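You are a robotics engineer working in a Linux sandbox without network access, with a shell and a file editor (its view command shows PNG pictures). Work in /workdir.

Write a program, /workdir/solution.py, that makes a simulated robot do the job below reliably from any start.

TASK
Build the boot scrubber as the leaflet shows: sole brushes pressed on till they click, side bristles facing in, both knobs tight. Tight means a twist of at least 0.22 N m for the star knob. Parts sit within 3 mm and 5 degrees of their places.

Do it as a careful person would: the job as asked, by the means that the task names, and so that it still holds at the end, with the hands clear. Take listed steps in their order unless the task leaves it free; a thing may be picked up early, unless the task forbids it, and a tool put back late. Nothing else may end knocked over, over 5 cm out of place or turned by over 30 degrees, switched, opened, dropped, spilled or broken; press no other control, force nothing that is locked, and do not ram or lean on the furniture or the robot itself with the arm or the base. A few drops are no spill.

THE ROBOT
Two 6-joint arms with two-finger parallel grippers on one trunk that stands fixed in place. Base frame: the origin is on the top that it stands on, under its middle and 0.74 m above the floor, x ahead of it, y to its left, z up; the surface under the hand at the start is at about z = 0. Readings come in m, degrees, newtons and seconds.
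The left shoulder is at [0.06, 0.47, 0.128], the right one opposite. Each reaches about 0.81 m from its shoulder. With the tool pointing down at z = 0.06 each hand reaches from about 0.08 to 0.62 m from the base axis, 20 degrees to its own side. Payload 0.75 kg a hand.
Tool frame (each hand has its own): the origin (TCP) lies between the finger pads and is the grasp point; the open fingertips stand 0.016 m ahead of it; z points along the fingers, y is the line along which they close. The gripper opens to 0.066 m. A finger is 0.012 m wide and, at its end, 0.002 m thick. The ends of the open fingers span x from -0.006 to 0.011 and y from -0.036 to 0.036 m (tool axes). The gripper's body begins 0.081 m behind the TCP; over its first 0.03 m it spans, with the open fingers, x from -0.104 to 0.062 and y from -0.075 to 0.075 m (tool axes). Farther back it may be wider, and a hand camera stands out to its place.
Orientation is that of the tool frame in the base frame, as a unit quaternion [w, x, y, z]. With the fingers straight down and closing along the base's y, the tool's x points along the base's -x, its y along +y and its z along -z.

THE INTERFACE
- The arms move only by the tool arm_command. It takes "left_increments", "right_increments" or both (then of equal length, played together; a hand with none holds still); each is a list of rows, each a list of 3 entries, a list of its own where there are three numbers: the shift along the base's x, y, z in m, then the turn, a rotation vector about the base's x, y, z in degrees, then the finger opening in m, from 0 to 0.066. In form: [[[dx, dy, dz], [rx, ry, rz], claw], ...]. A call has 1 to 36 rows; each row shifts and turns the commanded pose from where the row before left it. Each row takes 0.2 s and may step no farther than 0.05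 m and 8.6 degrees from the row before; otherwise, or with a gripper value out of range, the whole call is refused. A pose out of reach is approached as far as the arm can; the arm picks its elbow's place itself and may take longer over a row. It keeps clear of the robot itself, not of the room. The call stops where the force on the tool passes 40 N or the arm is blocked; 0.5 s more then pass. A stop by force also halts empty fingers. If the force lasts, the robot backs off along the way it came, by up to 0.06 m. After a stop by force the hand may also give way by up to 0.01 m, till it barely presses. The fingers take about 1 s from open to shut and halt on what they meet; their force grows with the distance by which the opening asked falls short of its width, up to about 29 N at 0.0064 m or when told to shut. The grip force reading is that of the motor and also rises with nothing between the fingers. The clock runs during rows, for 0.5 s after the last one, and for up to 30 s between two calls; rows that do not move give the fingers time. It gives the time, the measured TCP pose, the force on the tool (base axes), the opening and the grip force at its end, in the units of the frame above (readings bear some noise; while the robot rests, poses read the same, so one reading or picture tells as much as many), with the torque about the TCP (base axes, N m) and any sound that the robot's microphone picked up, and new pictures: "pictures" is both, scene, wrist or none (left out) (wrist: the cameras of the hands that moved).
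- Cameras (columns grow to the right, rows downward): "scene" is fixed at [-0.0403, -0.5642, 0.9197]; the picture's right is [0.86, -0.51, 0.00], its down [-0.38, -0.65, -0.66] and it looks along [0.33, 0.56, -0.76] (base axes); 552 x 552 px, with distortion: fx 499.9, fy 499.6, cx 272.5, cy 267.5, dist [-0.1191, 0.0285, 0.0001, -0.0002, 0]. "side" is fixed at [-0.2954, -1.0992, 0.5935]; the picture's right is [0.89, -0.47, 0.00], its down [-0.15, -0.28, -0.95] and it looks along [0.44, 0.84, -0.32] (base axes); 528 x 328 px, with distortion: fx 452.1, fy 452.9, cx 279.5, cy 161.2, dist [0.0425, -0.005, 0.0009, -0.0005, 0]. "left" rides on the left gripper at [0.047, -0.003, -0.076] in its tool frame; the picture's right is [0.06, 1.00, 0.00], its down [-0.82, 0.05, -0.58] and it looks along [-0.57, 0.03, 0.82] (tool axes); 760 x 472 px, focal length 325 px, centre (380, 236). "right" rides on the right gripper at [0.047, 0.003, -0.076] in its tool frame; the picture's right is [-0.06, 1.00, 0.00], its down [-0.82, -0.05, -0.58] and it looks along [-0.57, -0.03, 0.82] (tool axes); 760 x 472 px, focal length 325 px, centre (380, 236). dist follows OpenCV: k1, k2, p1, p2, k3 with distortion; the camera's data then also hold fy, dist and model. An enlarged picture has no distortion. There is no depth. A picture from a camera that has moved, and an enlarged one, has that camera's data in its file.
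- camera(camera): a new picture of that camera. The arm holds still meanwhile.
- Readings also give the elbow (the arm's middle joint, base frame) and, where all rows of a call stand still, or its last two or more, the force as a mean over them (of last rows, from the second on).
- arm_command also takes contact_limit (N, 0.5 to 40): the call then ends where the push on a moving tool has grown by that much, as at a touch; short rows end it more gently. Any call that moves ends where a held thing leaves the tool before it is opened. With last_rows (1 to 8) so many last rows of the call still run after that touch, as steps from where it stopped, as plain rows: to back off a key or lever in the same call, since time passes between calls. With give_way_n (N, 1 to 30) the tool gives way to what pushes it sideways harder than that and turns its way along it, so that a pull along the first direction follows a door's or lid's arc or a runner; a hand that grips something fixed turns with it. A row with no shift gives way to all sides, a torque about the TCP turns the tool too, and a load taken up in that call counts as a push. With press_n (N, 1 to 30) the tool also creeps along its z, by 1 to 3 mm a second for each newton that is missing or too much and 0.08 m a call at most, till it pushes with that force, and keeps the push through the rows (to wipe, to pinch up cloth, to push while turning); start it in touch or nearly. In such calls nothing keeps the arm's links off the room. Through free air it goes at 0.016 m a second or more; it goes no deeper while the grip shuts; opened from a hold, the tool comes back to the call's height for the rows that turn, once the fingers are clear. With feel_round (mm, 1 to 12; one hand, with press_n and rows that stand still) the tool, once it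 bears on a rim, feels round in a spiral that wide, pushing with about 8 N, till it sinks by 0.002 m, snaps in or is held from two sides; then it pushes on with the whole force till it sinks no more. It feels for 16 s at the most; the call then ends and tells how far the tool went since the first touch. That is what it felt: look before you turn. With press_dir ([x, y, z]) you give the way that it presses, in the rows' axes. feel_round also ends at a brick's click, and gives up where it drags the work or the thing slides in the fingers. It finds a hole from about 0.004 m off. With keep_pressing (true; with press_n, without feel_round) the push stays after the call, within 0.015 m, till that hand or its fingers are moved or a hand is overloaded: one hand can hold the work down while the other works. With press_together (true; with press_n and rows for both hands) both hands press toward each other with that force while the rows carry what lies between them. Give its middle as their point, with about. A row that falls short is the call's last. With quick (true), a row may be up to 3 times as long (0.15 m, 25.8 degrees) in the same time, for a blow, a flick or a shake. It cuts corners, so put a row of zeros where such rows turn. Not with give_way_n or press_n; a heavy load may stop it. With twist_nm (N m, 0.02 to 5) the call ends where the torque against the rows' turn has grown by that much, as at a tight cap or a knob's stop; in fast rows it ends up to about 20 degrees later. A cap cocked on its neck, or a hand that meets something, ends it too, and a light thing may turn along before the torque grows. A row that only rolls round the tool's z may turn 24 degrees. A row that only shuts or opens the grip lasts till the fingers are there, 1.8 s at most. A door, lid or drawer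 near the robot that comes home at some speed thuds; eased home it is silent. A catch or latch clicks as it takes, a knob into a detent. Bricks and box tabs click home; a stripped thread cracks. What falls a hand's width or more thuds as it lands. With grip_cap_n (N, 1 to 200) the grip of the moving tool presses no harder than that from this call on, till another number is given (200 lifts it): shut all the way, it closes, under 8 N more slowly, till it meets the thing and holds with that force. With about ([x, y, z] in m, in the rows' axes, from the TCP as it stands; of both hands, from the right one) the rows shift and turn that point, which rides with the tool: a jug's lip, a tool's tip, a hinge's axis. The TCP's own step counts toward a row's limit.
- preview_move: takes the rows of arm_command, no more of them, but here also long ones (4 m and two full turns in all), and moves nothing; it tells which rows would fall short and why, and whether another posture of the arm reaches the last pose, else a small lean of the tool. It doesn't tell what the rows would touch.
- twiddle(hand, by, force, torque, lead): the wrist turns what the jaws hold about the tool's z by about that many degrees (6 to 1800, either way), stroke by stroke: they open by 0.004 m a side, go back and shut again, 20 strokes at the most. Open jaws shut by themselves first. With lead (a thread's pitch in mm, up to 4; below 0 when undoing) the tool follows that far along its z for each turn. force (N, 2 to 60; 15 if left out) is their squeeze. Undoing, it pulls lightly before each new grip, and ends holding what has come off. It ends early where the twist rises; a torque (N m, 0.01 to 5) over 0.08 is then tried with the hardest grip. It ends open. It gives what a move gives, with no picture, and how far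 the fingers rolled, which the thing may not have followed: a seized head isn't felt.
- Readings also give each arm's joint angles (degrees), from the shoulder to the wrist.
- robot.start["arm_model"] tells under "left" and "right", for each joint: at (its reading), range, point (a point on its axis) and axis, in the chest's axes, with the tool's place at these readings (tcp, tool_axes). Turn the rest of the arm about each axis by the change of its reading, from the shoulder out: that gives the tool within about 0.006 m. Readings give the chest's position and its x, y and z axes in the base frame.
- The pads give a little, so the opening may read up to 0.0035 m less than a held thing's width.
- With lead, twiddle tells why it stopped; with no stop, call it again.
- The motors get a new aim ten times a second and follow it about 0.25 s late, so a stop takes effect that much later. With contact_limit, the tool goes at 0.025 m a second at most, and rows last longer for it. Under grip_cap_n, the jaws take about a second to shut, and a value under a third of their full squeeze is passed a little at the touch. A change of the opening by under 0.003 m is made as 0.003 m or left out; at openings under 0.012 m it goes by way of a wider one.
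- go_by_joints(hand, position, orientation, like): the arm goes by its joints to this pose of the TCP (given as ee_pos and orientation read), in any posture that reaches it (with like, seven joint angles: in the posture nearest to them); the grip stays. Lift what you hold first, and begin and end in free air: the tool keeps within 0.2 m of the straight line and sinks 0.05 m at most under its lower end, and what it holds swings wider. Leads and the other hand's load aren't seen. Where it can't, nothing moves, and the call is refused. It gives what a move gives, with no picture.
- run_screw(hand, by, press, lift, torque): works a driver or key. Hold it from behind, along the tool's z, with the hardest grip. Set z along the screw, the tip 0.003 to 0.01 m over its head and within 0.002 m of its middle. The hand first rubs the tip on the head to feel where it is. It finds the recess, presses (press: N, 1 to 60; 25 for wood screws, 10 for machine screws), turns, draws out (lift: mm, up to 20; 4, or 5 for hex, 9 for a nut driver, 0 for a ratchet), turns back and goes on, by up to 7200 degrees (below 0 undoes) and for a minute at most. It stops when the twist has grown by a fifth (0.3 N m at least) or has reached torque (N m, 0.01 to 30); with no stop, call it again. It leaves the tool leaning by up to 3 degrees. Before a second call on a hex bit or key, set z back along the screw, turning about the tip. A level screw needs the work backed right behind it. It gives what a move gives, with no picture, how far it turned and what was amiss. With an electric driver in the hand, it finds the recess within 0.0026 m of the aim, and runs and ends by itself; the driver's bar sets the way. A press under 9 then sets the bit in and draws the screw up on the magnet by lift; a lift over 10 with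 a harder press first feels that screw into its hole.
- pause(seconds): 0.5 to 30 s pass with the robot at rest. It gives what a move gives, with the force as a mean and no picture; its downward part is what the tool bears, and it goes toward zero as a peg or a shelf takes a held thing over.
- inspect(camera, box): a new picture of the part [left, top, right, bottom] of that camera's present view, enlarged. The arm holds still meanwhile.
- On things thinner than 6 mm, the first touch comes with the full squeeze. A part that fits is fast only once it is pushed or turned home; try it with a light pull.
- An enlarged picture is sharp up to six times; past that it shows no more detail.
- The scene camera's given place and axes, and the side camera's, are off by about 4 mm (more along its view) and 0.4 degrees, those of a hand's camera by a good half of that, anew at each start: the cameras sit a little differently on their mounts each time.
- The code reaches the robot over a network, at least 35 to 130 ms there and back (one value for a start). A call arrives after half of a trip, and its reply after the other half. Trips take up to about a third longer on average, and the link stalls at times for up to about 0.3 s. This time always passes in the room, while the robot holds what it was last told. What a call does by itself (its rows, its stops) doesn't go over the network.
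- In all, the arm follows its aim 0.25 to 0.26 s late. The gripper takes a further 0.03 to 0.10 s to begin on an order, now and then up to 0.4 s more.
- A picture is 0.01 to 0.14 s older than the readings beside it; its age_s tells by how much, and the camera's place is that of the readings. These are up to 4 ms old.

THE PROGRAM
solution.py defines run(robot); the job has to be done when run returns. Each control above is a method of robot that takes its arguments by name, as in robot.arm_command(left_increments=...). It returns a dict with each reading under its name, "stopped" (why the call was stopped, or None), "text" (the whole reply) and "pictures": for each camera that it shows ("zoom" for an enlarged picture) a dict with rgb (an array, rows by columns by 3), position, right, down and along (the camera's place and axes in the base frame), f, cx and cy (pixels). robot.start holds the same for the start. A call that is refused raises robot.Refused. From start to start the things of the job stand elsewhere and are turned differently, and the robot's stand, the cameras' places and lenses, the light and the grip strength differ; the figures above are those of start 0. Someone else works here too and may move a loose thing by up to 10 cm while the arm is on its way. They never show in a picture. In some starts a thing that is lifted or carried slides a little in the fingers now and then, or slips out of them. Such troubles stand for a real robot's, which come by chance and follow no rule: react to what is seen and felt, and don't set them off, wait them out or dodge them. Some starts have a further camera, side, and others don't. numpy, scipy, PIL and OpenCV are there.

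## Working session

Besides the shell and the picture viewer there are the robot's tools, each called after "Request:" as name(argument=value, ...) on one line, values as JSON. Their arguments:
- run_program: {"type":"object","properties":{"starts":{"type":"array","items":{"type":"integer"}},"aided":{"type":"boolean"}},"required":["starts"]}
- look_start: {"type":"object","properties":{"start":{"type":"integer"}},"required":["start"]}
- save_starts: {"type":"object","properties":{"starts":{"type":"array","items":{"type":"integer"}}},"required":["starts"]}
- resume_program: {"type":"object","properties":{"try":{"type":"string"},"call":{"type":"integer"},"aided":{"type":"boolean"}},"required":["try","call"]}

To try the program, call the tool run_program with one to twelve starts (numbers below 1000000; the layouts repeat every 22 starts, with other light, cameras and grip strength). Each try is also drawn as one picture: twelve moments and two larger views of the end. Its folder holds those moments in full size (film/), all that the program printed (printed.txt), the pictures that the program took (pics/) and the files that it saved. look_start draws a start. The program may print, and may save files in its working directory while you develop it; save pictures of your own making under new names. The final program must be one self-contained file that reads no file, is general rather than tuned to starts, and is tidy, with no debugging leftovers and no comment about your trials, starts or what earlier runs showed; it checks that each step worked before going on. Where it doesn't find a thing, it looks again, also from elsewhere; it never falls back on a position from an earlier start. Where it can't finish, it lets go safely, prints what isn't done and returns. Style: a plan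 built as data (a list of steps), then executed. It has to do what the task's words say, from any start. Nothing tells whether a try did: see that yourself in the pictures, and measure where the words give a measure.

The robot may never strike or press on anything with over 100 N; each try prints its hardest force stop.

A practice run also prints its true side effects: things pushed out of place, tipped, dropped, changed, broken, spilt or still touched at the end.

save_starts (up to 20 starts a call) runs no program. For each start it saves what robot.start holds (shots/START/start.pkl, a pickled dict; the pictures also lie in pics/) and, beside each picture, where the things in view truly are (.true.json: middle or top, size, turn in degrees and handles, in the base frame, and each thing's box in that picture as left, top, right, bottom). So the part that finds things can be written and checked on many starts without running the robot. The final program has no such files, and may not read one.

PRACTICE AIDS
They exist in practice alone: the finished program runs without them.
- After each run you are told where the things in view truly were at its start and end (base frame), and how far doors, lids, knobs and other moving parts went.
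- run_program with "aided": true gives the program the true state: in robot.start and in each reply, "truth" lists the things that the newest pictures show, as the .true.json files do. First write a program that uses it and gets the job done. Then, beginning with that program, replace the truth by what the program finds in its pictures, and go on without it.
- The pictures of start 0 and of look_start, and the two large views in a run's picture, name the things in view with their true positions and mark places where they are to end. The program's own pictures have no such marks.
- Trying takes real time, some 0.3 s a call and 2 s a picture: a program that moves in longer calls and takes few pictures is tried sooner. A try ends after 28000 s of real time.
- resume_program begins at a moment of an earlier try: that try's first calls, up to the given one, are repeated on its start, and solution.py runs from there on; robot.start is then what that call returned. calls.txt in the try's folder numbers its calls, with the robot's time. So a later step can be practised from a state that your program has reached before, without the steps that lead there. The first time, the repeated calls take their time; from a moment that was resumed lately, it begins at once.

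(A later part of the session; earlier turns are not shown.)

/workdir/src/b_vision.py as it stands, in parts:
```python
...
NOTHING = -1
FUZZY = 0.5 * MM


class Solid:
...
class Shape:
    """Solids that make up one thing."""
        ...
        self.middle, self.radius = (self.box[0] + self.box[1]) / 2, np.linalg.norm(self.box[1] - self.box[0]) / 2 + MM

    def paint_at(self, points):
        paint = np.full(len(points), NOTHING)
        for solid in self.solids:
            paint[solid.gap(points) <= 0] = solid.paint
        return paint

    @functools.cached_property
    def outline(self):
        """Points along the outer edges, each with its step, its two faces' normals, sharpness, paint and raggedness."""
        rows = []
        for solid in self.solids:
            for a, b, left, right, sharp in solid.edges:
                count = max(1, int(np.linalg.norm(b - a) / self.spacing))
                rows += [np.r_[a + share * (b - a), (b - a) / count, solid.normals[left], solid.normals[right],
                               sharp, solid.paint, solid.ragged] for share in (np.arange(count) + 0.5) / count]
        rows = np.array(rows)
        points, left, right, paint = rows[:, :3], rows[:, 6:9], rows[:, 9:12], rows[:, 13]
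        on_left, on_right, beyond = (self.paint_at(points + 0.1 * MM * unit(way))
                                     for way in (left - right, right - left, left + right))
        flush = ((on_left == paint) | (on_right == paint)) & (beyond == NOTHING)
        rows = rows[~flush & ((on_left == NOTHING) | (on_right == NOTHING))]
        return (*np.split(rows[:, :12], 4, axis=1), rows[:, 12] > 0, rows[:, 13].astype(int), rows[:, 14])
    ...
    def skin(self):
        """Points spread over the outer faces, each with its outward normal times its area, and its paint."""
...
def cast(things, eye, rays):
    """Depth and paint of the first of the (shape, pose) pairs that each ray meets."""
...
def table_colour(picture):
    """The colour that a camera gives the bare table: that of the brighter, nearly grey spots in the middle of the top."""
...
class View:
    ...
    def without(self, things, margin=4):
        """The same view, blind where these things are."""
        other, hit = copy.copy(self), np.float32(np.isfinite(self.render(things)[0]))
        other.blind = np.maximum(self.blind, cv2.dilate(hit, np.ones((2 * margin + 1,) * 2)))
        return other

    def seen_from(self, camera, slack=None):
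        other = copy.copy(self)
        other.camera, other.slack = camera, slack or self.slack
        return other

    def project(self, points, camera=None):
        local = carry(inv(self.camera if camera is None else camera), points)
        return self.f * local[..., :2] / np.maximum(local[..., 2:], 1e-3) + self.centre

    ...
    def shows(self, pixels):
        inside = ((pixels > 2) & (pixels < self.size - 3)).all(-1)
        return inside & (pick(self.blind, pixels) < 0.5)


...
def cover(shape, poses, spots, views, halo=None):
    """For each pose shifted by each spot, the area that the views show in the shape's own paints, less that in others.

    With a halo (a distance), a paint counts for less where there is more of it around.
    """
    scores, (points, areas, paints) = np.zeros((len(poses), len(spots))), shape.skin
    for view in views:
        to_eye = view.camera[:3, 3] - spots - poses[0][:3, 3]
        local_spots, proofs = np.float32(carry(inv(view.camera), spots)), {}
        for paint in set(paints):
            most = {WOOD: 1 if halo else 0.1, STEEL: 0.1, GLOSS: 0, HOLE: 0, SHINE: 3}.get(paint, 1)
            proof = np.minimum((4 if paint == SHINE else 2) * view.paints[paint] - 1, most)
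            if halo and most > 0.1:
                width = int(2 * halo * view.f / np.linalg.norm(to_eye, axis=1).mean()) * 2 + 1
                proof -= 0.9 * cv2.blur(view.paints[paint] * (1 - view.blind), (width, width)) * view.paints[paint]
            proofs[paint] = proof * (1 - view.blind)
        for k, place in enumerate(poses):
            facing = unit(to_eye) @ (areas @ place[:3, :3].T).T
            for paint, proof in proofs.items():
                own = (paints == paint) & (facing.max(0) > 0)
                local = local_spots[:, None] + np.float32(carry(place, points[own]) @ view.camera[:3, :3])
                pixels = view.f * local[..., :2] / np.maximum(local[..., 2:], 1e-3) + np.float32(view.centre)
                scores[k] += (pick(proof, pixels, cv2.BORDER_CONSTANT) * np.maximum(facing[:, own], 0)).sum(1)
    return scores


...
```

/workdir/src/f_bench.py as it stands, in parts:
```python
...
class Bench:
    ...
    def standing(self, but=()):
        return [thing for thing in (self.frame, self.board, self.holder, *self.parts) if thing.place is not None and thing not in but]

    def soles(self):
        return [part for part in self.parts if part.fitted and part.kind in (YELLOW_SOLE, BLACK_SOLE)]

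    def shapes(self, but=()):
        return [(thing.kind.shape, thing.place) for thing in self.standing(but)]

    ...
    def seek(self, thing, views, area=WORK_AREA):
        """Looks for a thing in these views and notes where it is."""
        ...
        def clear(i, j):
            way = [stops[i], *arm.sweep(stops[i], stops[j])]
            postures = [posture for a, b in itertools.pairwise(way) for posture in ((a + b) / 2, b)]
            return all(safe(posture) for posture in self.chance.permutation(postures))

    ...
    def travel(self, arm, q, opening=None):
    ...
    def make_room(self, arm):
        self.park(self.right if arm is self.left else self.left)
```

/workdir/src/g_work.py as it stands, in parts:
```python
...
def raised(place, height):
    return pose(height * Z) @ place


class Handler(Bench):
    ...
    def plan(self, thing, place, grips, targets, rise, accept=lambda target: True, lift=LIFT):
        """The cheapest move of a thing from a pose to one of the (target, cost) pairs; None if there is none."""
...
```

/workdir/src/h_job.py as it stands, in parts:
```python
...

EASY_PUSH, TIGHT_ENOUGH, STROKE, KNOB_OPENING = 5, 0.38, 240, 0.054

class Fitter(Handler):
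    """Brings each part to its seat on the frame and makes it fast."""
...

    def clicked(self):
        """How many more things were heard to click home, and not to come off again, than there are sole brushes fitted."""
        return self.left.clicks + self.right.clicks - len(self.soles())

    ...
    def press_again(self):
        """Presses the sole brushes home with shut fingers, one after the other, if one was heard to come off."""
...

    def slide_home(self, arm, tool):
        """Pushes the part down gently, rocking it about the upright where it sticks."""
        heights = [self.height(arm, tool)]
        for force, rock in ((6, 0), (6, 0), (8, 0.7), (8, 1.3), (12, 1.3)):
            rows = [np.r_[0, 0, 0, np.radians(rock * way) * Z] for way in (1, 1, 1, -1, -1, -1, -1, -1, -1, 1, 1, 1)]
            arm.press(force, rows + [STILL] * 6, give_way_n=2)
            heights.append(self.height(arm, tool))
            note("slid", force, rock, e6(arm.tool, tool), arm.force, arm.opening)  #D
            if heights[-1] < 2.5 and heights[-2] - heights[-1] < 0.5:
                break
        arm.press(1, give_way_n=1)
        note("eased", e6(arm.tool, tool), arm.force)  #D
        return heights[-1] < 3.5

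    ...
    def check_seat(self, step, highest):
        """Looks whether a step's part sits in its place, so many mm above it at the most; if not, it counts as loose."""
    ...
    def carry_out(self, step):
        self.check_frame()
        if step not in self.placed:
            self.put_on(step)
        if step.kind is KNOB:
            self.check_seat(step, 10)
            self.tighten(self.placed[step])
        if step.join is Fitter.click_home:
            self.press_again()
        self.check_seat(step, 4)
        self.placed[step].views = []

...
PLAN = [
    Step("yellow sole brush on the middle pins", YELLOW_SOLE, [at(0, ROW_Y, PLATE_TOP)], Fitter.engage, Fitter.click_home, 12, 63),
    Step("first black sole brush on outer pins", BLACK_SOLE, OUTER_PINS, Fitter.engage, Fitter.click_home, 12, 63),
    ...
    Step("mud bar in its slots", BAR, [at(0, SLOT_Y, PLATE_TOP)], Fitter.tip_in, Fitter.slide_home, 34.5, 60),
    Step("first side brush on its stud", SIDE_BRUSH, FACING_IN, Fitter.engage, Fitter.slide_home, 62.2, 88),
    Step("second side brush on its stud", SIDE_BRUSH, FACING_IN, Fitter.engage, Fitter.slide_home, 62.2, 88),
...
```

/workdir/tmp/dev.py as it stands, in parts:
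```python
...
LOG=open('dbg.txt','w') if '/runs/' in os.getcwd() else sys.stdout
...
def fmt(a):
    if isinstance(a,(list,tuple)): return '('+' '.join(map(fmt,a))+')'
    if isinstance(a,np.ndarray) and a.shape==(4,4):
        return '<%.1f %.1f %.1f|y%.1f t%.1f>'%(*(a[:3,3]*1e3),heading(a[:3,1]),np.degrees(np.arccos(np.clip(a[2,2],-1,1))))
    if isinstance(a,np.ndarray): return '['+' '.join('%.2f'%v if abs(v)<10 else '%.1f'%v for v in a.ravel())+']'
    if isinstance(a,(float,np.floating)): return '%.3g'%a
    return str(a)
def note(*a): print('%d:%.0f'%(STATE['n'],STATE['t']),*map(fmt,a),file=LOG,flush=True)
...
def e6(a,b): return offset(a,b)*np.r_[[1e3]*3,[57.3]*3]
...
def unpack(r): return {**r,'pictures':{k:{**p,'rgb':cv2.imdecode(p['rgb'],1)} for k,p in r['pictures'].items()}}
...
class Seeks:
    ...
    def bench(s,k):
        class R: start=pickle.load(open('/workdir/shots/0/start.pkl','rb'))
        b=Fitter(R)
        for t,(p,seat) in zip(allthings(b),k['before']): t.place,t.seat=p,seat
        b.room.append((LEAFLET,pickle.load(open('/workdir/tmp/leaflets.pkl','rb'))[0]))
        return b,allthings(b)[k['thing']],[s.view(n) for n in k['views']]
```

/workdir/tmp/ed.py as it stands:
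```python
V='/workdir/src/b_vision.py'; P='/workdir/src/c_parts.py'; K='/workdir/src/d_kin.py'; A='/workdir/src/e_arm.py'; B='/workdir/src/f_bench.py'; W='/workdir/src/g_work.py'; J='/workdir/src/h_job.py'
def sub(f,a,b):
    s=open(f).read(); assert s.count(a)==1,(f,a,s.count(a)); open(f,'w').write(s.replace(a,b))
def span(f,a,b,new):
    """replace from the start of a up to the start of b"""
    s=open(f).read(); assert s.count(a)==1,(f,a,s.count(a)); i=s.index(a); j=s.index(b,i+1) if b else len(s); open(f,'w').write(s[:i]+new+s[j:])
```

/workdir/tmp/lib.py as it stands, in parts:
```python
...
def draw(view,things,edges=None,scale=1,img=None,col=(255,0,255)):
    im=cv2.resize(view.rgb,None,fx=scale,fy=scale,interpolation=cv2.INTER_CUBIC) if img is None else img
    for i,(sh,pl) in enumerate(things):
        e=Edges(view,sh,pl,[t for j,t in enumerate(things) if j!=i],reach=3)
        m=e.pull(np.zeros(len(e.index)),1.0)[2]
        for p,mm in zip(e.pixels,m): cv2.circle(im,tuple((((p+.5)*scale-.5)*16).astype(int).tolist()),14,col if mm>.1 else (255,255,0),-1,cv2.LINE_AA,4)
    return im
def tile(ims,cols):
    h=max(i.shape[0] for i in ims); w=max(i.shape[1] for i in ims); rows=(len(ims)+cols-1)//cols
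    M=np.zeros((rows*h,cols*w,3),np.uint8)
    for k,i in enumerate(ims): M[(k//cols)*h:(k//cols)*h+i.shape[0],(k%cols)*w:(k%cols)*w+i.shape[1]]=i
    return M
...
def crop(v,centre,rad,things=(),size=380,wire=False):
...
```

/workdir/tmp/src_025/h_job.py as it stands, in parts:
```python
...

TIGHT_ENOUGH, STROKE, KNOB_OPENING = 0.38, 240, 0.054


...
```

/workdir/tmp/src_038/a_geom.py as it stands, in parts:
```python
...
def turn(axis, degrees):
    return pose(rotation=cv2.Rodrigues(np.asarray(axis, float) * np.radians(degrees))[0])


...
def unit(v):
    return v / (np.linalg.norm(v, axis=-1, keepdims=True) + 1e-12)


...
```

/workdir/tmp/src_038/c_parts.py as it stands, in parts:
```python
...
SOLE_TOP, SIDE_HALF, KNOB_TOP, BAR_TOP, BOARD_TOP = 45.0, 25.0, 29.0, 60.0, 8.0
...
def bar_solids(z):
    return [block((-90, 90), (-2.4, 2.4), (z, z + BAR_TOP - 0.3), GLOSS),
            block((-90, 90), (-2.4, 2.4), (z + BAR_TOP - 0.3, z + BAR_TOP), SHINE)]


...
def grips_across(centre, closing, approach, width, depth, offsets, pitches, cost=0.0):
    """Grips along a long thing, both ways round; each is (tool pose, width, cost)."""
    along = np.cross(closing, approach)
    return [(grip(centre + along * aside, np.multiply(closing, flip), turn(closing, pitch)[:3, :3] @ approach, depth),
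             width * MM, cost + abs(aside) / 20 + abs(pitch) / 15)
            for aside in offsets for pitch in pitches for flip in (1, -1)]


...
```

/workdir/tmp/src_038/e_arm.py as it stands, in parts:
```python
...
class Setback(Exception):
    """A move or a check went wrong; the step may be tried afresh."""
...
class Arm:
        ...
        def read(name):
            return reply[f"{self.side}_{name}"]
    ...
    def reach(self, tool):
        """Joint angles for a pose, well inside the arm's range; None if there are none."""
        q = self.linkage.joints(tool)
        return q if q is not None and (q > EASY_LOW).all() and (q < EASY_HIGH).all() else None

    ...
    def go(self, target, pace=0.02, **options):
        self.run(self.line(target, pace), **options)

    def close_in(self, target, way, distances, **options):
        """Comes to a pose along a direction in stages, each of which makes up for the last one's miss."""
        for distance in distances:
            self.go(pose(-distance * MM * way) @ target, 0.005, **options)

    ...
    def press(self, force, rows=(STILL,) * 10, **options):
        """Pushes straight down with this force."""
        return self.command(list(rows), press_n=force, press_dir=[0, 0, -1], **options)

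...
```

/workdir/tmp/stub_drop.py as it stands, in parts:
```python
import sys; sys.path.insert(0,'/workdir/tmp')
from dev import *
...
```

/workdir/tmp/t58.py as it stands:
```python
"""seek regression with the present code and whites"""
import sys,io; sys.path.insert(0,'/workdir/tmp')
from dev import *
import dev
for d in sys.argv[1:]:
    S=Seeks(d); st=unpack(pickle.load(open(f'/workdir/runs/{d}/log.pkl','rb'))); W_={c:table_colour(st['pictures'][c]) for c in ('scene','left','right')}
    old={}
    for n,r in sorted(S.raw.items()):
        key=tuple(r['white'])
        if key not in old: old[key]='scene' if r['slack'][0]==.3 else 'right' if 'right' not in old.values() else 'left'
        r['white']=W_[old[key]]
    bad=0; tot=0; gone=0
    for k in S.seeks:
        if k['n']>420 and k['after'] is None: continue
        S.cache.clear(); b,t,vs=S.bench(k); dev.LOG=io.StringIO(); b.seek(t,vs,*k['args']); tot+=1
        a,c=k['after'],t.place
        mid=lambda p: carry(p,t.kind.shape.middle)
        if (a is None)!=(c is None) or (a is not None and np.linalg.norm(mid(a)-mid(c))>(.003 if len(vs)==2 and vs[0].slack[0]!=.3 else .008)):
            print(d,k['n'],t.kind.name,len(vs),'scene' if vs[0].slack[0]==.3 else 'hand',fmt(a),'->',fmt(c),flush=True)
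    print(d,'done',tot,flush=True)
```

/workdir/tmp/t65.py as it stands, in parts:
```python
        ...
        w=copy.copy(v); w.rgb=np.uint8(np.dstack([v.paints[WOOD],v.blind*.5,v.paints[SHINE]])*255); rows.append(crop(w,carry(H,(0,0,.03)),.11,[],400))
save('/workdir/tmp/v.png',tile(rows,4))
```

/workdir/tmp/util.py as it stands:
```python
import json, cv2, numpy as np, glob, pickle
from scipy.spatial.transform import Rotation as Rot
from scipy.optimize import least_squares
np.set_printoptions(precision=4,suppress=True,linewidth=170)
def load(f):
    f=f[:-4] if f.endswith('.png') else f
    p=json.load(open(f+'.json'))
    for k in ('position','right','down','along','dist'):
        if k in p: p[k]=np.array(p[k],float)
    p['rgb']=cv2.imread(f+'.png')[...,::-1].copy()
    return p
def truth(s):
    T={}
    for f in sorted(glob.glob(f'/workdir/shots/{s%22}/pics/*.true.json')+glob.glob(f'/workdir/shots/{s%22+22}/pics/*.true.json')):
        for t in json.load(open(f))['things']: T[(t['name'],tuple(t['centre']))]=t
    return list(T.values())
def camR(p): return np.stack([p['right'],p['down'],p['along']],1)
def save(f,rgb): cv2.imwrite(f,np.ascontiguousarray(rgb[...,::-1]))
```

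```bash
cd /workdir && cp -r src tmp/src_039 && cat > tmp/e70.py <<'EOF'
import sys; sys.path.insert(0,'/workdir/tmp')
from ed import *
span(J,'    def clicked(self):','    def slide_home(self','''    def unclicked(self):
        """How many of the sole brushes on the frame weren't heard to click home, or were heard to come off again."""
        return len(self.soles()) - self.left.clicks - self.right.clicks

    def click_home(self):
        """Presses on the middle of each sole brush with shut fingers, the newest first, as long as a click is due."""
        for sole in [thing for thing in reversed(self.placed.values()) if thing in self.soles()]:
            due = self.unclicked()
            move = due > 0 and self.plan(sole, sole.place, PRESSING, [(sole.place, 0)], 0, lift=0)
            if move:
                arm, tool = move.arm, sole.place @ move.grip
                self.make_room(arm)
                self.travel(arm, arm.reach(raised(tool, 0.04)), 0)
                arm.close_in(tool, -Z, (20, 8, -2), free=False)
                for force in (14, 22, 30, 30):
                    if self.unclicked() >= due:
                        arm.press(force, give_way_n=2)
                        note("press", force, e6(arm.tool, tool), arm.force, arm.clicks)  #D
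                arm.go(raised(tool, 0.04), 0.008, free=False)
                self.last_move = move

''')
sub(J,'EASY_PUSH, TIGHT_ENOUGH, STROKE, KNOB_OPENING = 5, 0.38, 240, 0.054','''TIGHT_ENOUGH, STROKE, KNOB_OPENING = 0.38, 240, 0.054
PRESSING = grips_across((0, 0, SOLE_TOP), X, -Z, 0, 0, (0,), (0, -12, 12, -24, 24))''')
sub(J,'''        if step.join is Fitter.click_home:
            self.press_again()
        self.check_seat(step, 4)
''','''        self.click_home()
        self.check_seat(step, 4)
        if self.unclicked() > 0:
            raise Setback("a sole brush hasn't clicked home")
''')
s=open(J).read().replace('Fitter.engage, Fitter.click_home','Fitter.engage, Fitter.slide_home'); open(J,'w').write(s)
EOF
python tmp/e70.py && grep -n "EASY_PUSH" src/*.py; cat tmp/stub_drop.py; cat tmp/lib.py | head -20; sed -n 120,160p tmp/dev.py
```

```text
import sys; sys.path.insert(0,'/workdir/tmp')
from dev import *
import lib
START=int(os.getcwd().split("start")[-1].split("/")[0]); WHICH=[3] if START==87 else [0,1,2,4,5,6,7]; SHARE=1.0
_co=Fitter.carry_out
def co(self,step):
    keep(self,step=PLAN.index(step)); _co(self,step)
Fitter.carry_out=co
R=np.random.default_rng(int(time.time()*1e3)%100000+os.getpid())
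done=set(); _join=Fitter.join
def tell(self,kind):
    r=self.robot.camera(camera='scene')
    for t in r.get('truth',[]):
        if kind.name in t['name']: note('TRUE',t['name'],np.array(t['centre'])*1e3,t.get('yaw'),t.get('tilt'),t.get('foot_top_z'))
def join(self,move,seat,step):
    k=PLAN.index(step)
    if k in done or k not in WHICH or R.random()>SHARE:
        done.add(k); return _join(self,move,seat,step)
    done.add(k); arm,(thing,hold)=move.arm,move.arm.load
    for _ in range(200):
        far=R.random()<.5
        p=pose(np.r_[R.normal(0,.05 if far else .004,2),step.rise*MM+R.uniform(.0,.08)])@self.frame.place@seat@turn(Z,R.normal(0,20 if far else 1))@turn(Y,R.normal(0,5))@turn(X,R.normal(0,5))
        q=arm.reach(p@inv(hold))
        if q is not None and self.clearance(arm,q,arm.opening,load=arm.load)>.015: break
    self.travel(arm,q); note('DROP',thing.kind.name,p); arm.fingers(min(.066,arm.opening+.012)); self.dropped=thing.kind
    raise Setback('test drop')
Fitter.join=join
_rec=Fitter.recover
def rec(self):
    _rec(self)
    if getattr(self,'dropped',None): kind=self.dropped; self.dropped=None; tell(self,kind)
Fitter.recover=rec
def run(robot): guarded(lib.run,robot)
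import sys,glob; sys.path.insert(0,'/workdir/tmp')
from util import *
for _f in sorted(glob.glob('/workdir/src/*.py')): exec(compile(open(_f).read(),_f,'exec'))
def campose(p):
    return pose(p['position'],Rotation.from_matrix(camR(p)).as_matrix())
def draw(view,things,edges=None,scale=1,img=None,col=(255,0,255)):
    im=cv2.resize(view.rgb,None,fx=scale,fy=scale,interpolation=cv2.INTER_CUBIC) if img is None else img
    for i,(sh,pl) in enumerate(things):
        e=Edges(view,sh,pl,[t for j,t in enumerate(things) if j!=i],reach=3)
        m=e.pull(np.zeros(len(e.index)),1.0)[2]
        for p,mm in zip(e.pixels,m): cv2.circle(im,tuple((((p+.5)*scale-.5)*16).astype(int).tolist()),14,col if mm>.1 else (255,255,0),-1,cv2.LINE_AA,4)
    return im
def tile(ims,cols):
    h=max(i.shape[0] for i in ims); w=max(i.shape[1] for i in ims); rows=(len(ims)+cols-1)//cols
    M=np.zeros((rows*h,cols*w,3),np.uint8)
    for k,i in enumerate(ims): M[(k//cols)*h:(k//cols)*h+i.shape[0],(k%cols)*w:(k%cols)*w+i.shape[1]]=i
    return M
def fitcam(v,things,reaches=(40,20,10,5,4)):
    for reach in reaches:
        es=[Edges(v,sh,pl,[t for j,t in enumerate(things) if j!=i],reach=reach) for i,(sh,pl) in enumerate(things)]
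        class R: start=pickle.load(open('/workdir/shots/0/start.pkl','rb'))
        b=Fitter(R)
        for t,(p,seat) in zip(allthings(b),k['before']): t.place,t.seat=p,seat
        b.room.append((LEAFLET,pickle.load(open('/workdir/tmp/leaflets.pkl','rb'))[0]))
        return b,allthings(b)[k['thing']],[s.view(n) for n in k['views']]
```

```bash
cd /workdir && cat > tmp/t70.py <<'EOF'
"""list bar seeks and their result with present code"""
import sys,io; sys.path.insert(0,'/workdir/tmp')
from dev import *
import dev
def load(d):
    S=Seeks(d); st=unpack(pickle.load(open(f'/workdir/runs/{d}/log.pkl','rb'))); W_={c:table_colour(st['pictures'][c]) for c in ('scene','left','right')}
    old={}
    for n,r in sorted(S.raw.items()):
        key=tuple(r['white'])
        if key not in old: old[key]='scene' if r['slack'][0]==.3 else 'right' if 'right' not in old.values() else 'left'
        r['white']=W_[old[key]]
    return S
if __name__=='__main__':
  for d in sys.argv[1:]:
    S=load(d)
    for k in S.seeks:
        if k['thing']!=10: continue
        S.cache.clear(); b,t,vs=S.bench(k); dev.LOG=io.StringIO(); b.seek(t,vs,*k['args'])
        print(d,k['n'],len(vs),'scene' if vs[0].slack[0]==.3 else 'hand',fmt(k['after']),'->',fmt(t.place),dev.LOG.getvalue().count('cand'),flush=True)
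EOF
nproc; python tmp/t70.py 039_start81 2>&1 | head -40
```

```text
2
039_start81 55 7 hand <460.7 106.6 8.2|y11.6 t1.4> -> <460.7 106.6 8.2|y11.6 t1.4> 6
039_start81 58 2 scene <460.5 105.8 8.7|y-168.5 t0.6> -> <460.5 105.8 8.7|y-168.5 t0.6> 6
039_start81 98 2 scene <460.4 105.8 8.7|y-168.5 t0.6> -> <460.4 105.8 8.7|y-168.5 t0.6> 6
039_start81 136 2 scene <460.5 105.7 8.7|y-168.5 t0.6> -> <460.5 105.7 8.7|y-168.5 t0.6> 6
039_start81 171 2 scene <460.4 106.0 8.7|y11.7 t0.7> -> <460.4 106.0 8.7|y11.7 t0.7> 6
039_start81 286 2 scene <460.4 105.7 8.7|y-168.4 t0.6> -> <460.4 105.7 8.7|y-168.4 t0.6> 6
039_start81 402 2 scene <460.6 105.5 8.6|y-168.8 t0.6> -> <460.6 105.5 8.6|y-168.8 t0.6> 6
039_start81 415 2 scene <460.6 105.5 8.6|y-168.8 t0.6> -> <460.6 105.5 8.6|y-168.8 t0.6> 6
039_start81 609 2 scene <460.4 105.4 8.7|y-168.8 t0.7> -> <460.4 105.4 8.7|y-168.8 t0.7> 6
039_start81 645 2 scene <460.4 105.3 8.7|y-168.8 t0.7> -> <460.4 105.3 8.7|y-168.8 t0.7> 6
039_start81 649 2 hand None -> None 0
039_start81 663 7 scene None -> None 6
039_start81 677 7 scene None -> None 6
039_start81 680 2 scene <460.4 105.3 8.7|y-168.8 t0.7> -> <460.4 105.3 8.7|y-168.8 t0.7> 6
039_start81 684 2 hand <460.2 107.0 9.6|y11.5 t1.0> -> <460.2 107.0 9.6|y11.5 t1.0> 2
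039_start81 699 2 scene <458.9 105.1 8.9|y-168.7 t0.7> -> <458.9 105.1 8.9|y-168.7 t0.7> 6
039_start81 703 2 hand None -> None 0
039_start81 717 7 scene <458.6 105.6 8.9|y-168.6 t1.3> -> <458.6 105.6 8.9|y-168.6 t1.3> 6
039_start81 721 2 hand None -> None 0
039_start81 735 7 scene <458.8 105.5 8.8|y-168.7 t1.3> -> <458.8 105.5 8.8|y-168.7 t1.3> 6
039_start81 739 2 hand None -> None 0
039_start81 745 2 scene <458.8 105.0 8.9|y-168.7 t0.7> -> <458.8 105.0 8.9|y-168.7 t0.7> 6
039_start81 749 2 hand None -> None 0
039_start81 763 7 scene <458.9 105.7 8.6|y11.3 t1.3> -> <458.9 105.7 8.6|y11.3 t1.3> 6
039_start81 767 2 hand <459.1 106.9 9.9|y-168.5 t0.6> -> <459.1 106.9 9.9|y-168.5 t0.6> 2
```

```bash
cd /workdir && cat > tmp/t71.py <<'EOF'
import sys,io; sys.path.insert(0,'/workdir/tmp')
from t70 import *
d,n=sys.argv[1],int(sys.argv[2])
S=load(d); k=[k for k in S.seeks if k['thing']==10 and k['n']==n][0]
b,t,vs=S.bench(k); kind=HELD_BAR
truth=[x['after'] for x in S.seeks if x['thing']==10 and x['after'] is not None][0]@at(z=-8)
print('area',k['args'],fmt(truth))
known=[th for th in b.standing((t,b.holder)) if kind.paint in (th.kind.paint,WOOD)]
print([(th.kind.name,fmt(th.place)) for th in known])
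fresh=[v.without([(th.kind.shape,th.place) for th in known],2) for v in vs]
ims=[]
for v in fresh:
    for halo in (None,.025):
        sc=[]
        for sh in (HOLDER.shape,Shape(bar_solids(8)),kind.shape):
            sc.append(cover(sh,[truth],np.zeros((1,3)),[v],halo)[0,0]*1e6)
        print(v.n,halo,fmt(np.array(sc)))
    px=v.project(truth[:3,3]+[0,0,.02]).astype(int); x0,y0=np.clip(px-150,0,None)
    cut=lambda im: im[y0:y0+300,x0:x0+300]
    ims+=[cut(draw(v,[(kind.shape,truth)])),cut(np.uint8(255*np.dstack([v.paints[WOOD],v.blind,v.paints[SHINE]])))]
save('/workdir/tmp/v.png',tile(ims[:8],4))
EOF
python tmp/t71.py 039_start81 649
```

```text
area ([(np.float64(0.4107390183346876), np.float64(0.5107390183346876)), (np.float64(0.05544461457270368), np.float64(0.1554446145727037))],) <460.5 106.5 0.2|y11.6 t1.4>
[('frame', '<273.9 106.3 -0.0|y92.3 t0.1>'), ('board', '<309.5 326.3 0.5|y-176.5 t0.1>'), ('yellow sole brush', '<273.9 124.9 7.7|y92.5 t1.2>'), ('side brush', '<405.3 -107.0 33.0|y-179.3 t0.3>'), ('side brush', '<406.7 -195.1 32.9|y-179.3 t0.4>'), ('black sole brush', '<223.9 122.6 8.5|y92.2 t0.9>'), ('black sole brush', '<324.4 127.3 6.7|y92.4 t0.3>'), ('star knob', '<501.5 282.7 -0.2|y141.1 t1.1>'), ('star knob', '<209.7 321.1 8.1|y127.0 t2.8>')]
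647 None [-2129.4 2384.7 379.0]
647 0.025 [126.4 2305.0 2567.2]
649 None [-2806.9 2352.4 -196.2]
649 0.025 [-1650.0 2227.6 1442.1]
```

View /workdir/tmp/v.png

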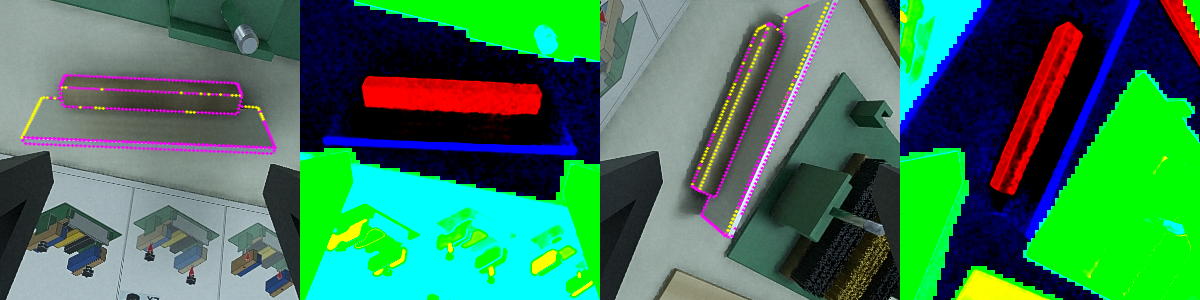

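```bash
cd /workdir && cat > tmp/e71.py <<'EOF'
import sys; sys.path.insert(0,'/workdir/tmp')
from ed import *
sub(V,'''FUZZY = 0.5 * MM
''','''FUZZY = 0.5 * MM
ALL_ROUND = np.array([(turn(Z, 137.5 * k) @ turn(Y, np.degrees(np.arccos(k / 150 - 1))))[:3, 2] for k in range(301)])
''')
sub(V,'''    @functools.cached_property
    def probes(self):''','''    @functools.cached_property
    def unhidden(self):
        """For each of the directions all round: which of the skin's points the shape itself doesn't hide from there."""
        lifted = self.skin[0] + 0.2 * MM * unit(self.skin[1])
        return np.array([(cast([(self, np.eye(4))], eye, lifted - eye)[0] > 1) | (self.skin[1] @ eye < 0) for eye in ALL_ROUND])

    @functools.cached_property
    def probes(self):''')
sub(V,'''            facing = unit(to_eye) @ (areas @ place[:3, :3].T).T
''','''            ways = unit(to_eye) @ place[:3, :3]
            facing = (ways @ areas.T) * shape.unhidden[(ways @ ALL_ROUND.T).argmax(1)]
''')
EOF
python tmp/e71.py && python tmp/t71.py 039_start81 649 | tail -4 && ls runs/*/seeks.pkl | wc -l && (python tmp/t70.py 039_start81 038_start59 030_start33 2>&1 | awk '{print}' | grep -E "None" )
```

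```text
647 None [-2195.1 2384.7 2711.0]
647 0.025 [-359.4 2305.0 4479.1]
649 None [-2633.5 2352.4 2547.2]
649 0.025 [-1553.9 2227.6 4156.3]
53
039_start81 649 2 hand None -> <461.3 107.0 11.5|y11.4 t0.2> 6
039_start81 663 7 scene None -> <460.4 105.9 8.5|y-168.5 t1.4> 6
039_start81 677 7 scene None -> <460.7 106.5 8.1|y-168.6 t1.4> 6
039_start81 703 2 hand None -> <460.0 106.4 12.6|y11.2 t0.2> 6
039_start81 721 2 hand None -> <460.7 107.2 12.3|y11.4 t0.3> 6
039_start81 739 2 hand None -> <459.2 106.1 13.3|y11.3 t0.4> 6
039_start81 749 2 hand None -> <460.2 107.3 12.4|y-168.6 t0.3> 6
030_start33 76 7 hand None -> <439.5 101.5 8.2|y172.7 t1.9> 6
030_start33 79 2 scene None -> None 6
030_start33 143 2 scene None -> None 6
030_start33 250 2 scene None -> None 6
030_start33 252 2 scene None -> None 6
030_start33 463 2 scene None -> None 6
030_start33 465 2 scene None -> None 6
030_start33 479 7 scene None -> None 6
030_start33 493 7 scene None -> None 6
030_start33 496 2 scene None -> None 6
030_start33 498 2 scene None -> None 6
030_start33 512 7 scene None -> None 6
030_start33 526 7 scene None -> None 6
030_start33 529 2 scene None -> None 6
030_start33 531 2 scene None -> None 6
030_start33 545 7 scene None -> None 6
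030_start33 559 7 scene None -> None 6
030_start33 562 2 scene None -> None 6
030_start33 564 2 scene None -> None 6
030_start33 578 7 scene None -> None 6
030_start33 592 7 scene None -> None 6
```

```bash
cd /workdir && cat > tmp/t72.py <<'EOF'
import sys,io; sys.path.insert(0,'/workdir/tmp')
from t70 import *
d,n=sys.argv[1],int(sys.argv[2])
S=load(d); k=[k for k in S.seeks if k['thing']==10 and k['n']==n][0]
b,t,vs=S.bench(k); kind=HELD_BAR
b.seek(t,vs,*k['args'])
truth=b.holder.place if t.place is not None else [x['after'] for x in S.seeks if x['thing']==10 and x['after'] is not None][0]@at(z=-8)
print(fmt(truth))
known=[th for th in b.standing((t,b.holder)) if kind.paint in (th.kind.paint,WOOD)]
fresh=[v.without([(th.kind.shape,th.place) for th in known],2) for v in vs]
ims=[]
for v in fresh:
    px=v.project(truth[:3,3]+[0,0,.02]).astype(int)
    if not v.shows(px[None]*1.)[0] and len(vs)>2: continue
    x0,y0=np.clip(px-150,0,None)
    cut=lambda im: cv2.resize(im[y0:y0+300,x0:x0+300],None,fx=1.5,fy=1.5)
    ims+=[cut(draw(v,[(kind.shape,truth)])),cut(np.uint8(255*np.dstack([v.paints[WOOD],v.blind,v.paints[SHINE]])))]
save('/workdir/tmp/v.png',tile(ims[:8],4))
EOF
python tmp/t72.py 039_start81 739; cp tmp/v.png tmp/v2.png; python tmp/t72.py 030_start33 79
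```

```text
0:0   cand mud bar in its holder <459.3 106.2 5.2|y-168.7 t0.4> 0.66 0.93 1.86 0.251 0 0 0 3.7
0:0   cand mud bar in its holder <459.2 106.2 5.3|y11.3 t0.4> 0.662 0.929 1.86 0.244 0 0 0 3.71
0:0   cand mud bar in its holder <465.1 78.2 5.9|y11.3 t0.3> 0.576 0.761 1.84 0.131 0 0 0 3.27
0:0   cand mud bar in its holder <464.4 81.7 5.9|y-168.7 t0.3> 0.584 0.766 1.85 0.15 0 0 0 3.3
0:0   cand mud bar in its holder <453.1 138.3 5.7|y-168.7 t0.3> 0.517 0.729 1.88 0.158 0 0 0 3.1
0:0   cand mud bar in its holder <452.5 141.5 5.6|y11.4 t0.4> 0.508 0.662 1.88 0.118 0 0 0 2.99
0:0 seek mud bar <459.2 106.1 13.3|y11.3 t0.4>
<459.2 106.2 5.3|y11.3 t0.4>
0:0   cand mud bar in its holder <488.4 525.1 -0.4|y-108.0 t0.6> 0.206 0.997 2 0.177 0 0 0 2.6
0:0   cand mud bar in its holder <501.9 507.1 -0.4|y82.7 t0.6> 0.0729 1 1.76 0.161 0 0 0 2.26
0:0   cand mud bar in its holder <478.6 514.5 -0.3|y-91.3 t0.7> 0.0547 0.976 1.76 0.167 0 0 0 2.2
0:0   cand mud bar in its holder <466.3 506.1 0.1|y72.7 t0.3> 0.0858 0.88 1.68 0.119 0 0 0 2.15
0:0   cand mud bar in its holder <520.6 514.6 -0.3|y-107.5 t0.2> 0.144 0.9 2 0.12 0 0 0 2.32
0:0   cand mud bar in its holder <520.8 513.0 -0.1|y70.3 t0.6> 0.129 0.9 2 0.111 0 0 0 2.28
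0:0 seek mud bar None
<439.1 101.3 0.4|y-7.2 t1.9>
```

View /workdir/tmp/v2.png

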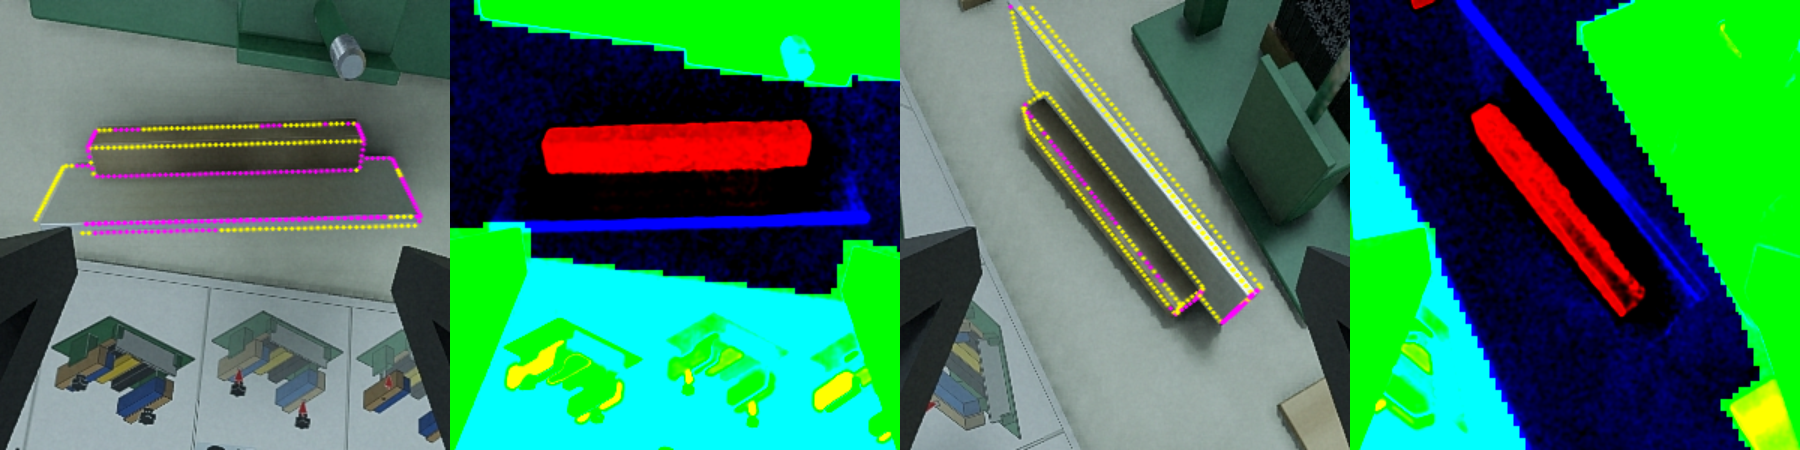

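View /workdir/tmp/v.png

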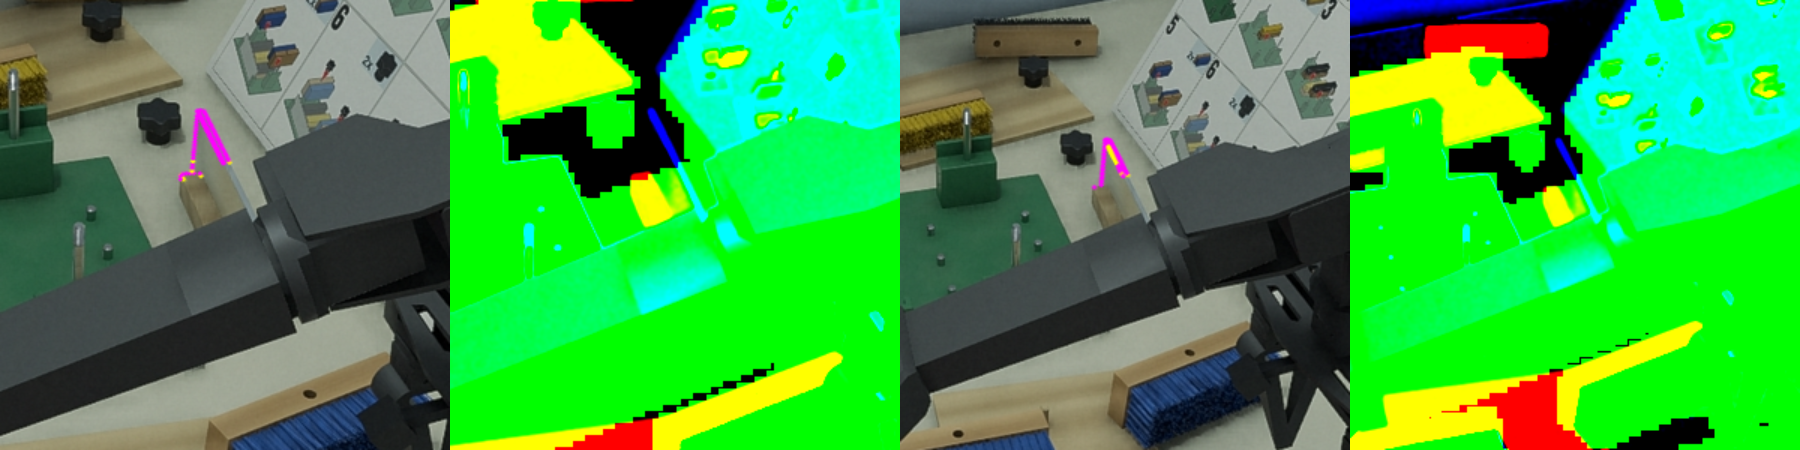

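```bash
cd /workdir && (timeout 560 python tmp/t58.py 038_start46 038_start49 038_start51 038_start57 038_start58 > tmp/r1.txt 2>&1 &) ; timeout 560 python tmp/t58.py 038_start59 038_start63 038_start64 038_start65 039_start87 > tmp/r2.txt 2>&1; sleep 5; cat tmp/r1.txt tmp/r2.txt | cut -c1-170
```

```text
038_start46 605 star knob 2 hand <436.1 -105.1 16.4|y-82.5 t87.4> -> None
038_start46 703 star knob 2 hand <351.1 -145.7 17.3|y124.5 t86.8> -> <364.8 -169.4 15.5|y-94.1 t64.9>
038_start46 done 34
038_start49 56 side brush 7 hand <268.3 -115.8 32.2|y169.7 t0.3> -> <251.9 -202.9 33.0|y169.6 t0.6>
038_start49 done 21
038_start51 done 24
038_start57 done 19
038_start58 81 yellow sole brush 2 scene <349.1 104.9 25.4|y-2.2 t74.3> -> <339.9 63.1 15.7|y179.2 t0.3>
038_start58 368 black sole brush 2 scene None -> <301.6 486.9 16.7|y179.4 t92.6>
038_start58 368 black sole brush 2 scene None -> <301.6 486.9 16.7|y179.4 t92.6>
038_start58 370 black sole brush 2 scene None -> <301.6 486.9 16.7|y179.4 t92.6>
038_start58 370 black sole brush 2 scene None -> <301.6 486.9 16.7|y179.4 t92.6>
038_start59 done 20
038_start63 done 21
038_start64 done 21
038_start65 56 mud bar 7 hand None -> <435.7 107.6 9.2|y-1.3 t1.7>
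038_start65 119 black sole brush 2 hand <282.9 396.8 22.3|y-3.0 t92.4> -> <283.5 355.6 5.5|y-179.9 t0.2>
038_start65 253 mud bar 2 hand None -> <437.9 107.7 12.7|y178.6 t0.4>
038_start65 268 mud bar 7 scene None -> <436.3 107.6 9.4|y-1.3 t1.6>
038_start65 283 mud bar 7 scene None -> <435.7 107.4 9.3|y-1.3 t1.8>
038_start65 290 mud bar 2 hand None -> <437.9 106.6 12.8|y178.3 t0.1>
038_start65 309 mud bar 2 hand None -> <437.0 107.0 13.6|y178.4 t0.4>
038_start65 324 mud bar 7 scene None -> <436.0 106.9 10.1|y-1.3 t1.6>
038_start65 331 mud bar 2 hand None -> <437.5 107.2 13.0|y-1.5 t0.3>
038_start65 346 mud bar 7 scene None -> <436.0 107.3 9.9|y178.7 t1.6>
038_start65 361 mud bar 7 scene None -> <435.7 107.4 9.3|y-1.3 t1.7>
038_start65 368 mud bar 2 hand None -> <438.4 107.4 12.0|y-1.5 t0.6>
038_start65 383 mud bar 7 scene None -> <435.9 107.0 10.1|y-1.3 t1.6>
038_start65 398 mud bar 7 scene None -> <435.7 107.5 9.2|y178.7 t1.7>
038_start65 405 mud bar 2 hand None -> <437.7 107.4 13.2|y-1.5 t0.3>
038_start65 done 40
039_start87 185 black sole brush 2 hand <286.3 129.7 15.7|y-89.9 t8.8> -> <286.7 135.5 5.3|y96.4 t4.4>
039_start87 195 black sole brush 2 hand <281.5 130.8 14.6|y90.2 t2.1> -> <278.8 133.5 8.0|y87.5 t1.1>
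039_start87 225 black sole brush 2 hand <286.0 130.9 13.7|y89.7 t9.2> -> <279.7 131.3 9.1|y88.7 t0.4>
039_start87 done 24
```

```bash
cd /workdir && sed -i "s#glob.glob('/workdir/src/\*.py')#glob.glob(__import__('os').environ.get('SRC','/workdir/src')+'/*.py')#" tmp/lib.py && cat > tmp/t73.py <<'EOF'
import sys,io; sys.path.insert(0,'/workdir/tmp')
from t70 import *
for a in sys.argv[1:]:
    d,n=a.split('@'); S=load(d)
    for k in S.seeks:
        if k['n']==int(n):
            b,t,vs=S.bench(k); b.setbacks=int(os.environ.get('SB',0)); print(a,fmt(k['after'])); b.seek(t,vs,*k['args']); break
EOF
for s in tmp/src_039 src; do echo $s; SRC=/workdir/$s python tmp/t73.py 038_start46@605 038_start65@119 | cut -c1-150; done; grep -E "^(119|12[0-9]):" runs/038_start65/dbg.txt | grep -v cand | cut -c1-200 | head
```

```text
tmp/src_039
038_start46@605 <436.1 -105.1 16.4|y-82.5 t87.4>
0:0   cand star knob <434.3 -85.9 -6.0|y97.1 t1.6> 0.287 0.916 1.99 1.04 0 0 3.5 2.92
0:0   cand star knob <435.0 -90.7 38.2|y-83.7 t171.0> 0.335 0.904 1.92 1.05 0.553 1.89 1.95 3.16
0:0   cand star knob <450.3 -80.8 10.0|y26.6 t68.2> 0.276 0.917 1.98 1.05 0 0 0 3.13
0:0   cand star knob <419.9 -80.6 14.1|y132.1 t75.6> 0.345 0.96 1.87 1.06 0.00851 1 3.67 2.86
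0:0   cand star knob <436.1 -105.1 16.4|y-80.8 t87.2> 0.644 0.967 1.95 1.11 0.955 1 14.2 3.41
0:0 seek star knob <436.1 -105.1 16.4|y-80.8 t87.2>
038_start65@119 <282.9 396.8 22.3|y-3.0 t92.4>
0:0   cand black sole brush <283.5 355.6 5.5|y-179.9 t0.2> 0.845 0.936 1.99 0.724 0 0 0 4.41
0:0   cand black sole brush <248.6 355.7 6.1|y-179.8 t0.1> 0.648 0.847 1.73 0.556 0 0 0 3.75
0:0   cand black sole brush <310.7 355.9 7.3|y179.9 t0.7> 0.577 0.79 2 0.48 0 0 0 3.47
0:0   cand black sole brush <287.0 395.0 24.3|y0.2 t90.0> 0.699 0.999 1.69 0.832 0 0 0 4.16
0:0   cand black sole brush <286.7 315.9 26.7|y-179.7 t87.9> 0.642 1 1.69 0.893 0 0 0 4.05
0:0   cand black sole brush <261.4 395.7 25.8|y0.5 t92.5> 0.566 0.917 1.59 0.649 0 0 0 3.66
0:0 seek black sole brush <283.5 355.6 5.5|y-179.9 t0.2>
src
038_start46@605 <436.1 -105.1 16.4|y-82.5 t87.4>
0:0   cand star knob <433.0 -87.0 -2.5|y103.6 t3.5> 0.304 0.895 1.99 0.87 0 0 0.122 3.08
0:0   cand star knob <435.2 -90.7 38.1|y-83.7 t171.2> 0.328 0.903 1.92 0.905 0.557 1.89 1.8 3.08
0:0   cand star knob <419.9 -80.6 14.1|y132.1 t75.6> 0.345 0.96 1.87 0.989 0.00851 1 3.67 2.83
0:0   cand star knob <450.2 -80.8 11.4|y18.3 t66.9> 0.322 0.917 1.98 0.913 0 0 0 3.18
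0:0   cand star knob <445.9 -75.2 12.1|y57.5 t71.0> 0.253 0.938 1.86 1.01 0 0 0 3.08
0:0 seek star knob None
038_start65@119 <282.9 396.8 22.3|y-3.0 t92.4>
0:0   cand black sole brush <283.5 355.6 5.5|y-179.9 t0.2> 0.845 0.936 1.99 0.724 0 0 0 4.41
0:0   cand black sole brush <248.6 355.7 6.1|y-179.8 t0.1> 0.648 0.847 1.73 0.556 0 0 0 3.75
0:0   cand black sole brush <309.9 355.9 7.2|y179.9 t0.8> 0.598 0.802 2 0.502 0 0 0 3.55
0:0   cand black sole brush <287.0 395.0 24.3|y0.2 t90.0> 0.699 0.999 1.69 0.832 0 0 0 4.16
0:0   cand black sole brush <286.7 315.9 26.7|y-179.7 t87.9> 0.642 1 1.69 0.893 0 0 0 4.05
0:0   cand black sole brush <261.4 395.7 25.8|y0.5 t92.5> 0.566 0.917 1.59 0.651 0 0 0 3.66
0:0 seek black sole brush <283.5 355.6 5.5|y-179.9 t0.2>
119:284 seek black sole brush <282.9 396.8 22.3|y-3.0 t92.4>
119:284 ground 0.0103 [-1.59 -0.83 -0.21 2.18] <282.5 396.5 23.9|y-2.9 t92.4>
119:284 plan black sole brush 0
119:284 stage 1 2066
119:284 plan black sole brush 50 2.8 left <-18.0 0.0 22.5|y0.0 t90.0> <347.0 367.0 19.3|y-45.0 t32.0> 0.066 0.052
121:293 pre <284.8 393.3 23.9|y-2.7 t92.4> (0.447 0.528 0.228) [2.30 -3.27 -0.00 -0.00 -0.22 0.26]
124:299 at grip [-0.35 0.87 -0.12 -3.43 4.93 -1.05] [-0.70 -0.20 1.40]
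125:300 shut 0.0334 0.045 [-0.10 -1.60 6.50] [0.20 0.98 -0.83 0.20 0.03 -0.03]
125:300 SETBACK the part isn't held as it should be
128:307 KEPT 1 step
```

```bash
cd /workdir && cat > tmp/t74.py <<'EOF'
import sys,io; sys.path.insert(0,'/workdir/tmp')
from t70 import *
import dev
ims=[]
for a in sys.argv[1:]:
    d,n=a.split('@'); S=load(d); k=[k for k in S.seeks if k['thing']==10 and k['n']==int(n)][0]
    b,t,vs=S.bench(k); dev.LOG=io.StringIO(); b.seek(t,vs,*k['args']); p=b.holder.place; oth=b.shapes((t,b.holder))
    print(a,fmt(p),'frame',fmt(b.frame.place))
    for v in vs:
        g=p.copy(); g[2,3]=0
        f=Fit(HELD_BAR.shape,g,[v.seen_from(v.camera,(.01,.001))],(8,3),oth); 
        fr=Fit(FRAME.shape,b.frame.place,[v.seen_from(v.camera,(.01,.001))],(5,1),[x for x in oth if x[0] is not FRAME.shape])
        print('  ',v.n,fmt(f.place),fmt(f.quality),'frame',fmt(fr.quality),fmt(e6(fr.place,b.frame.place)),'cam',fmt(v.camera[:3,3]*1e3))
        ims.append(crop(v,p[:3,3]+[0,0,.03],.11,[(HELD_BAR.shape,f.place)],500))
save('/workdir/tmp/v.png',tile(ims,4))
EOF
python tmp/t74.py 038_start65@253 039_start81@739; grep -h -A12 '"name": "mud bar\|"name": "bar' shots/21/pics/000_scene.true.json 2>/dev/null | tr -d ' \n' | cut -c1-500
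```

```text
038_start65@253 <437.9 107.7 4.7|y178.6 t0.4> frame <239.1 141.3 -0.0|y-84.8 t0.1>
   251 <435.5 108.0 0.8|y178.1 t1.7> 0.706 frame 0.879 [-0.66 -0.59 1.75 0.02 0.05 -0.08] cam [313.0 110.2 273.3]
   253 <441.6 107.6 5.8|y178.5 t1.4> 0.783 frame 0.661 [0.86 -2.90 3.20 -0.11 0.08 0.06] cam [509.8 212.0 272.4]
039_start81@739 <459.2 106.2 5.3|y11.3 t0.4> frame <273.8 106.1 -0.1|y92.3 t0.1>
   737 <458.5 106.3 0.9|y10.9 t1.6> 0.724 frame 0.82 [-0.32 0.56 0.22 -0.02 0.20 -0.08] cam [334.7 88.9 272.9]
   739 <462.0 107.6 3.1|y11.3 t1.4> 0.613 frame 0.713 [-1.48 0.40 0.44 -0.18 -0.01 -0.31] cam [521.0 217.6 275.4]
{"time_s":0.0,"things":[{"name":"scrubberframe","centre":[0.246,0.139,0.061],"size":[0.26,0.21,0.122],"yaw":-175.0,"tilt":0,"foot_top_z":[0.0,0.122],"box":[177,256,351,397]},{"name":"mudbar","centre":[0.444,0.106,0.038],"size":[0.18,0.005,0.06],"yaw":-92.0,"tilt":0,"foot_top_z":[0.008,0.068],"box":[338,245,390,332]},{"name":"bluesidebrush","centre":[0.28,-0.076,0.033],"size":[0.054,0.15,0.05],"yaw":-76.0,"tilt":0,"foot_top_z":[0.008,0.058],"box":[293,359,380,445]},{"name":"bluesidebrush","centre
```

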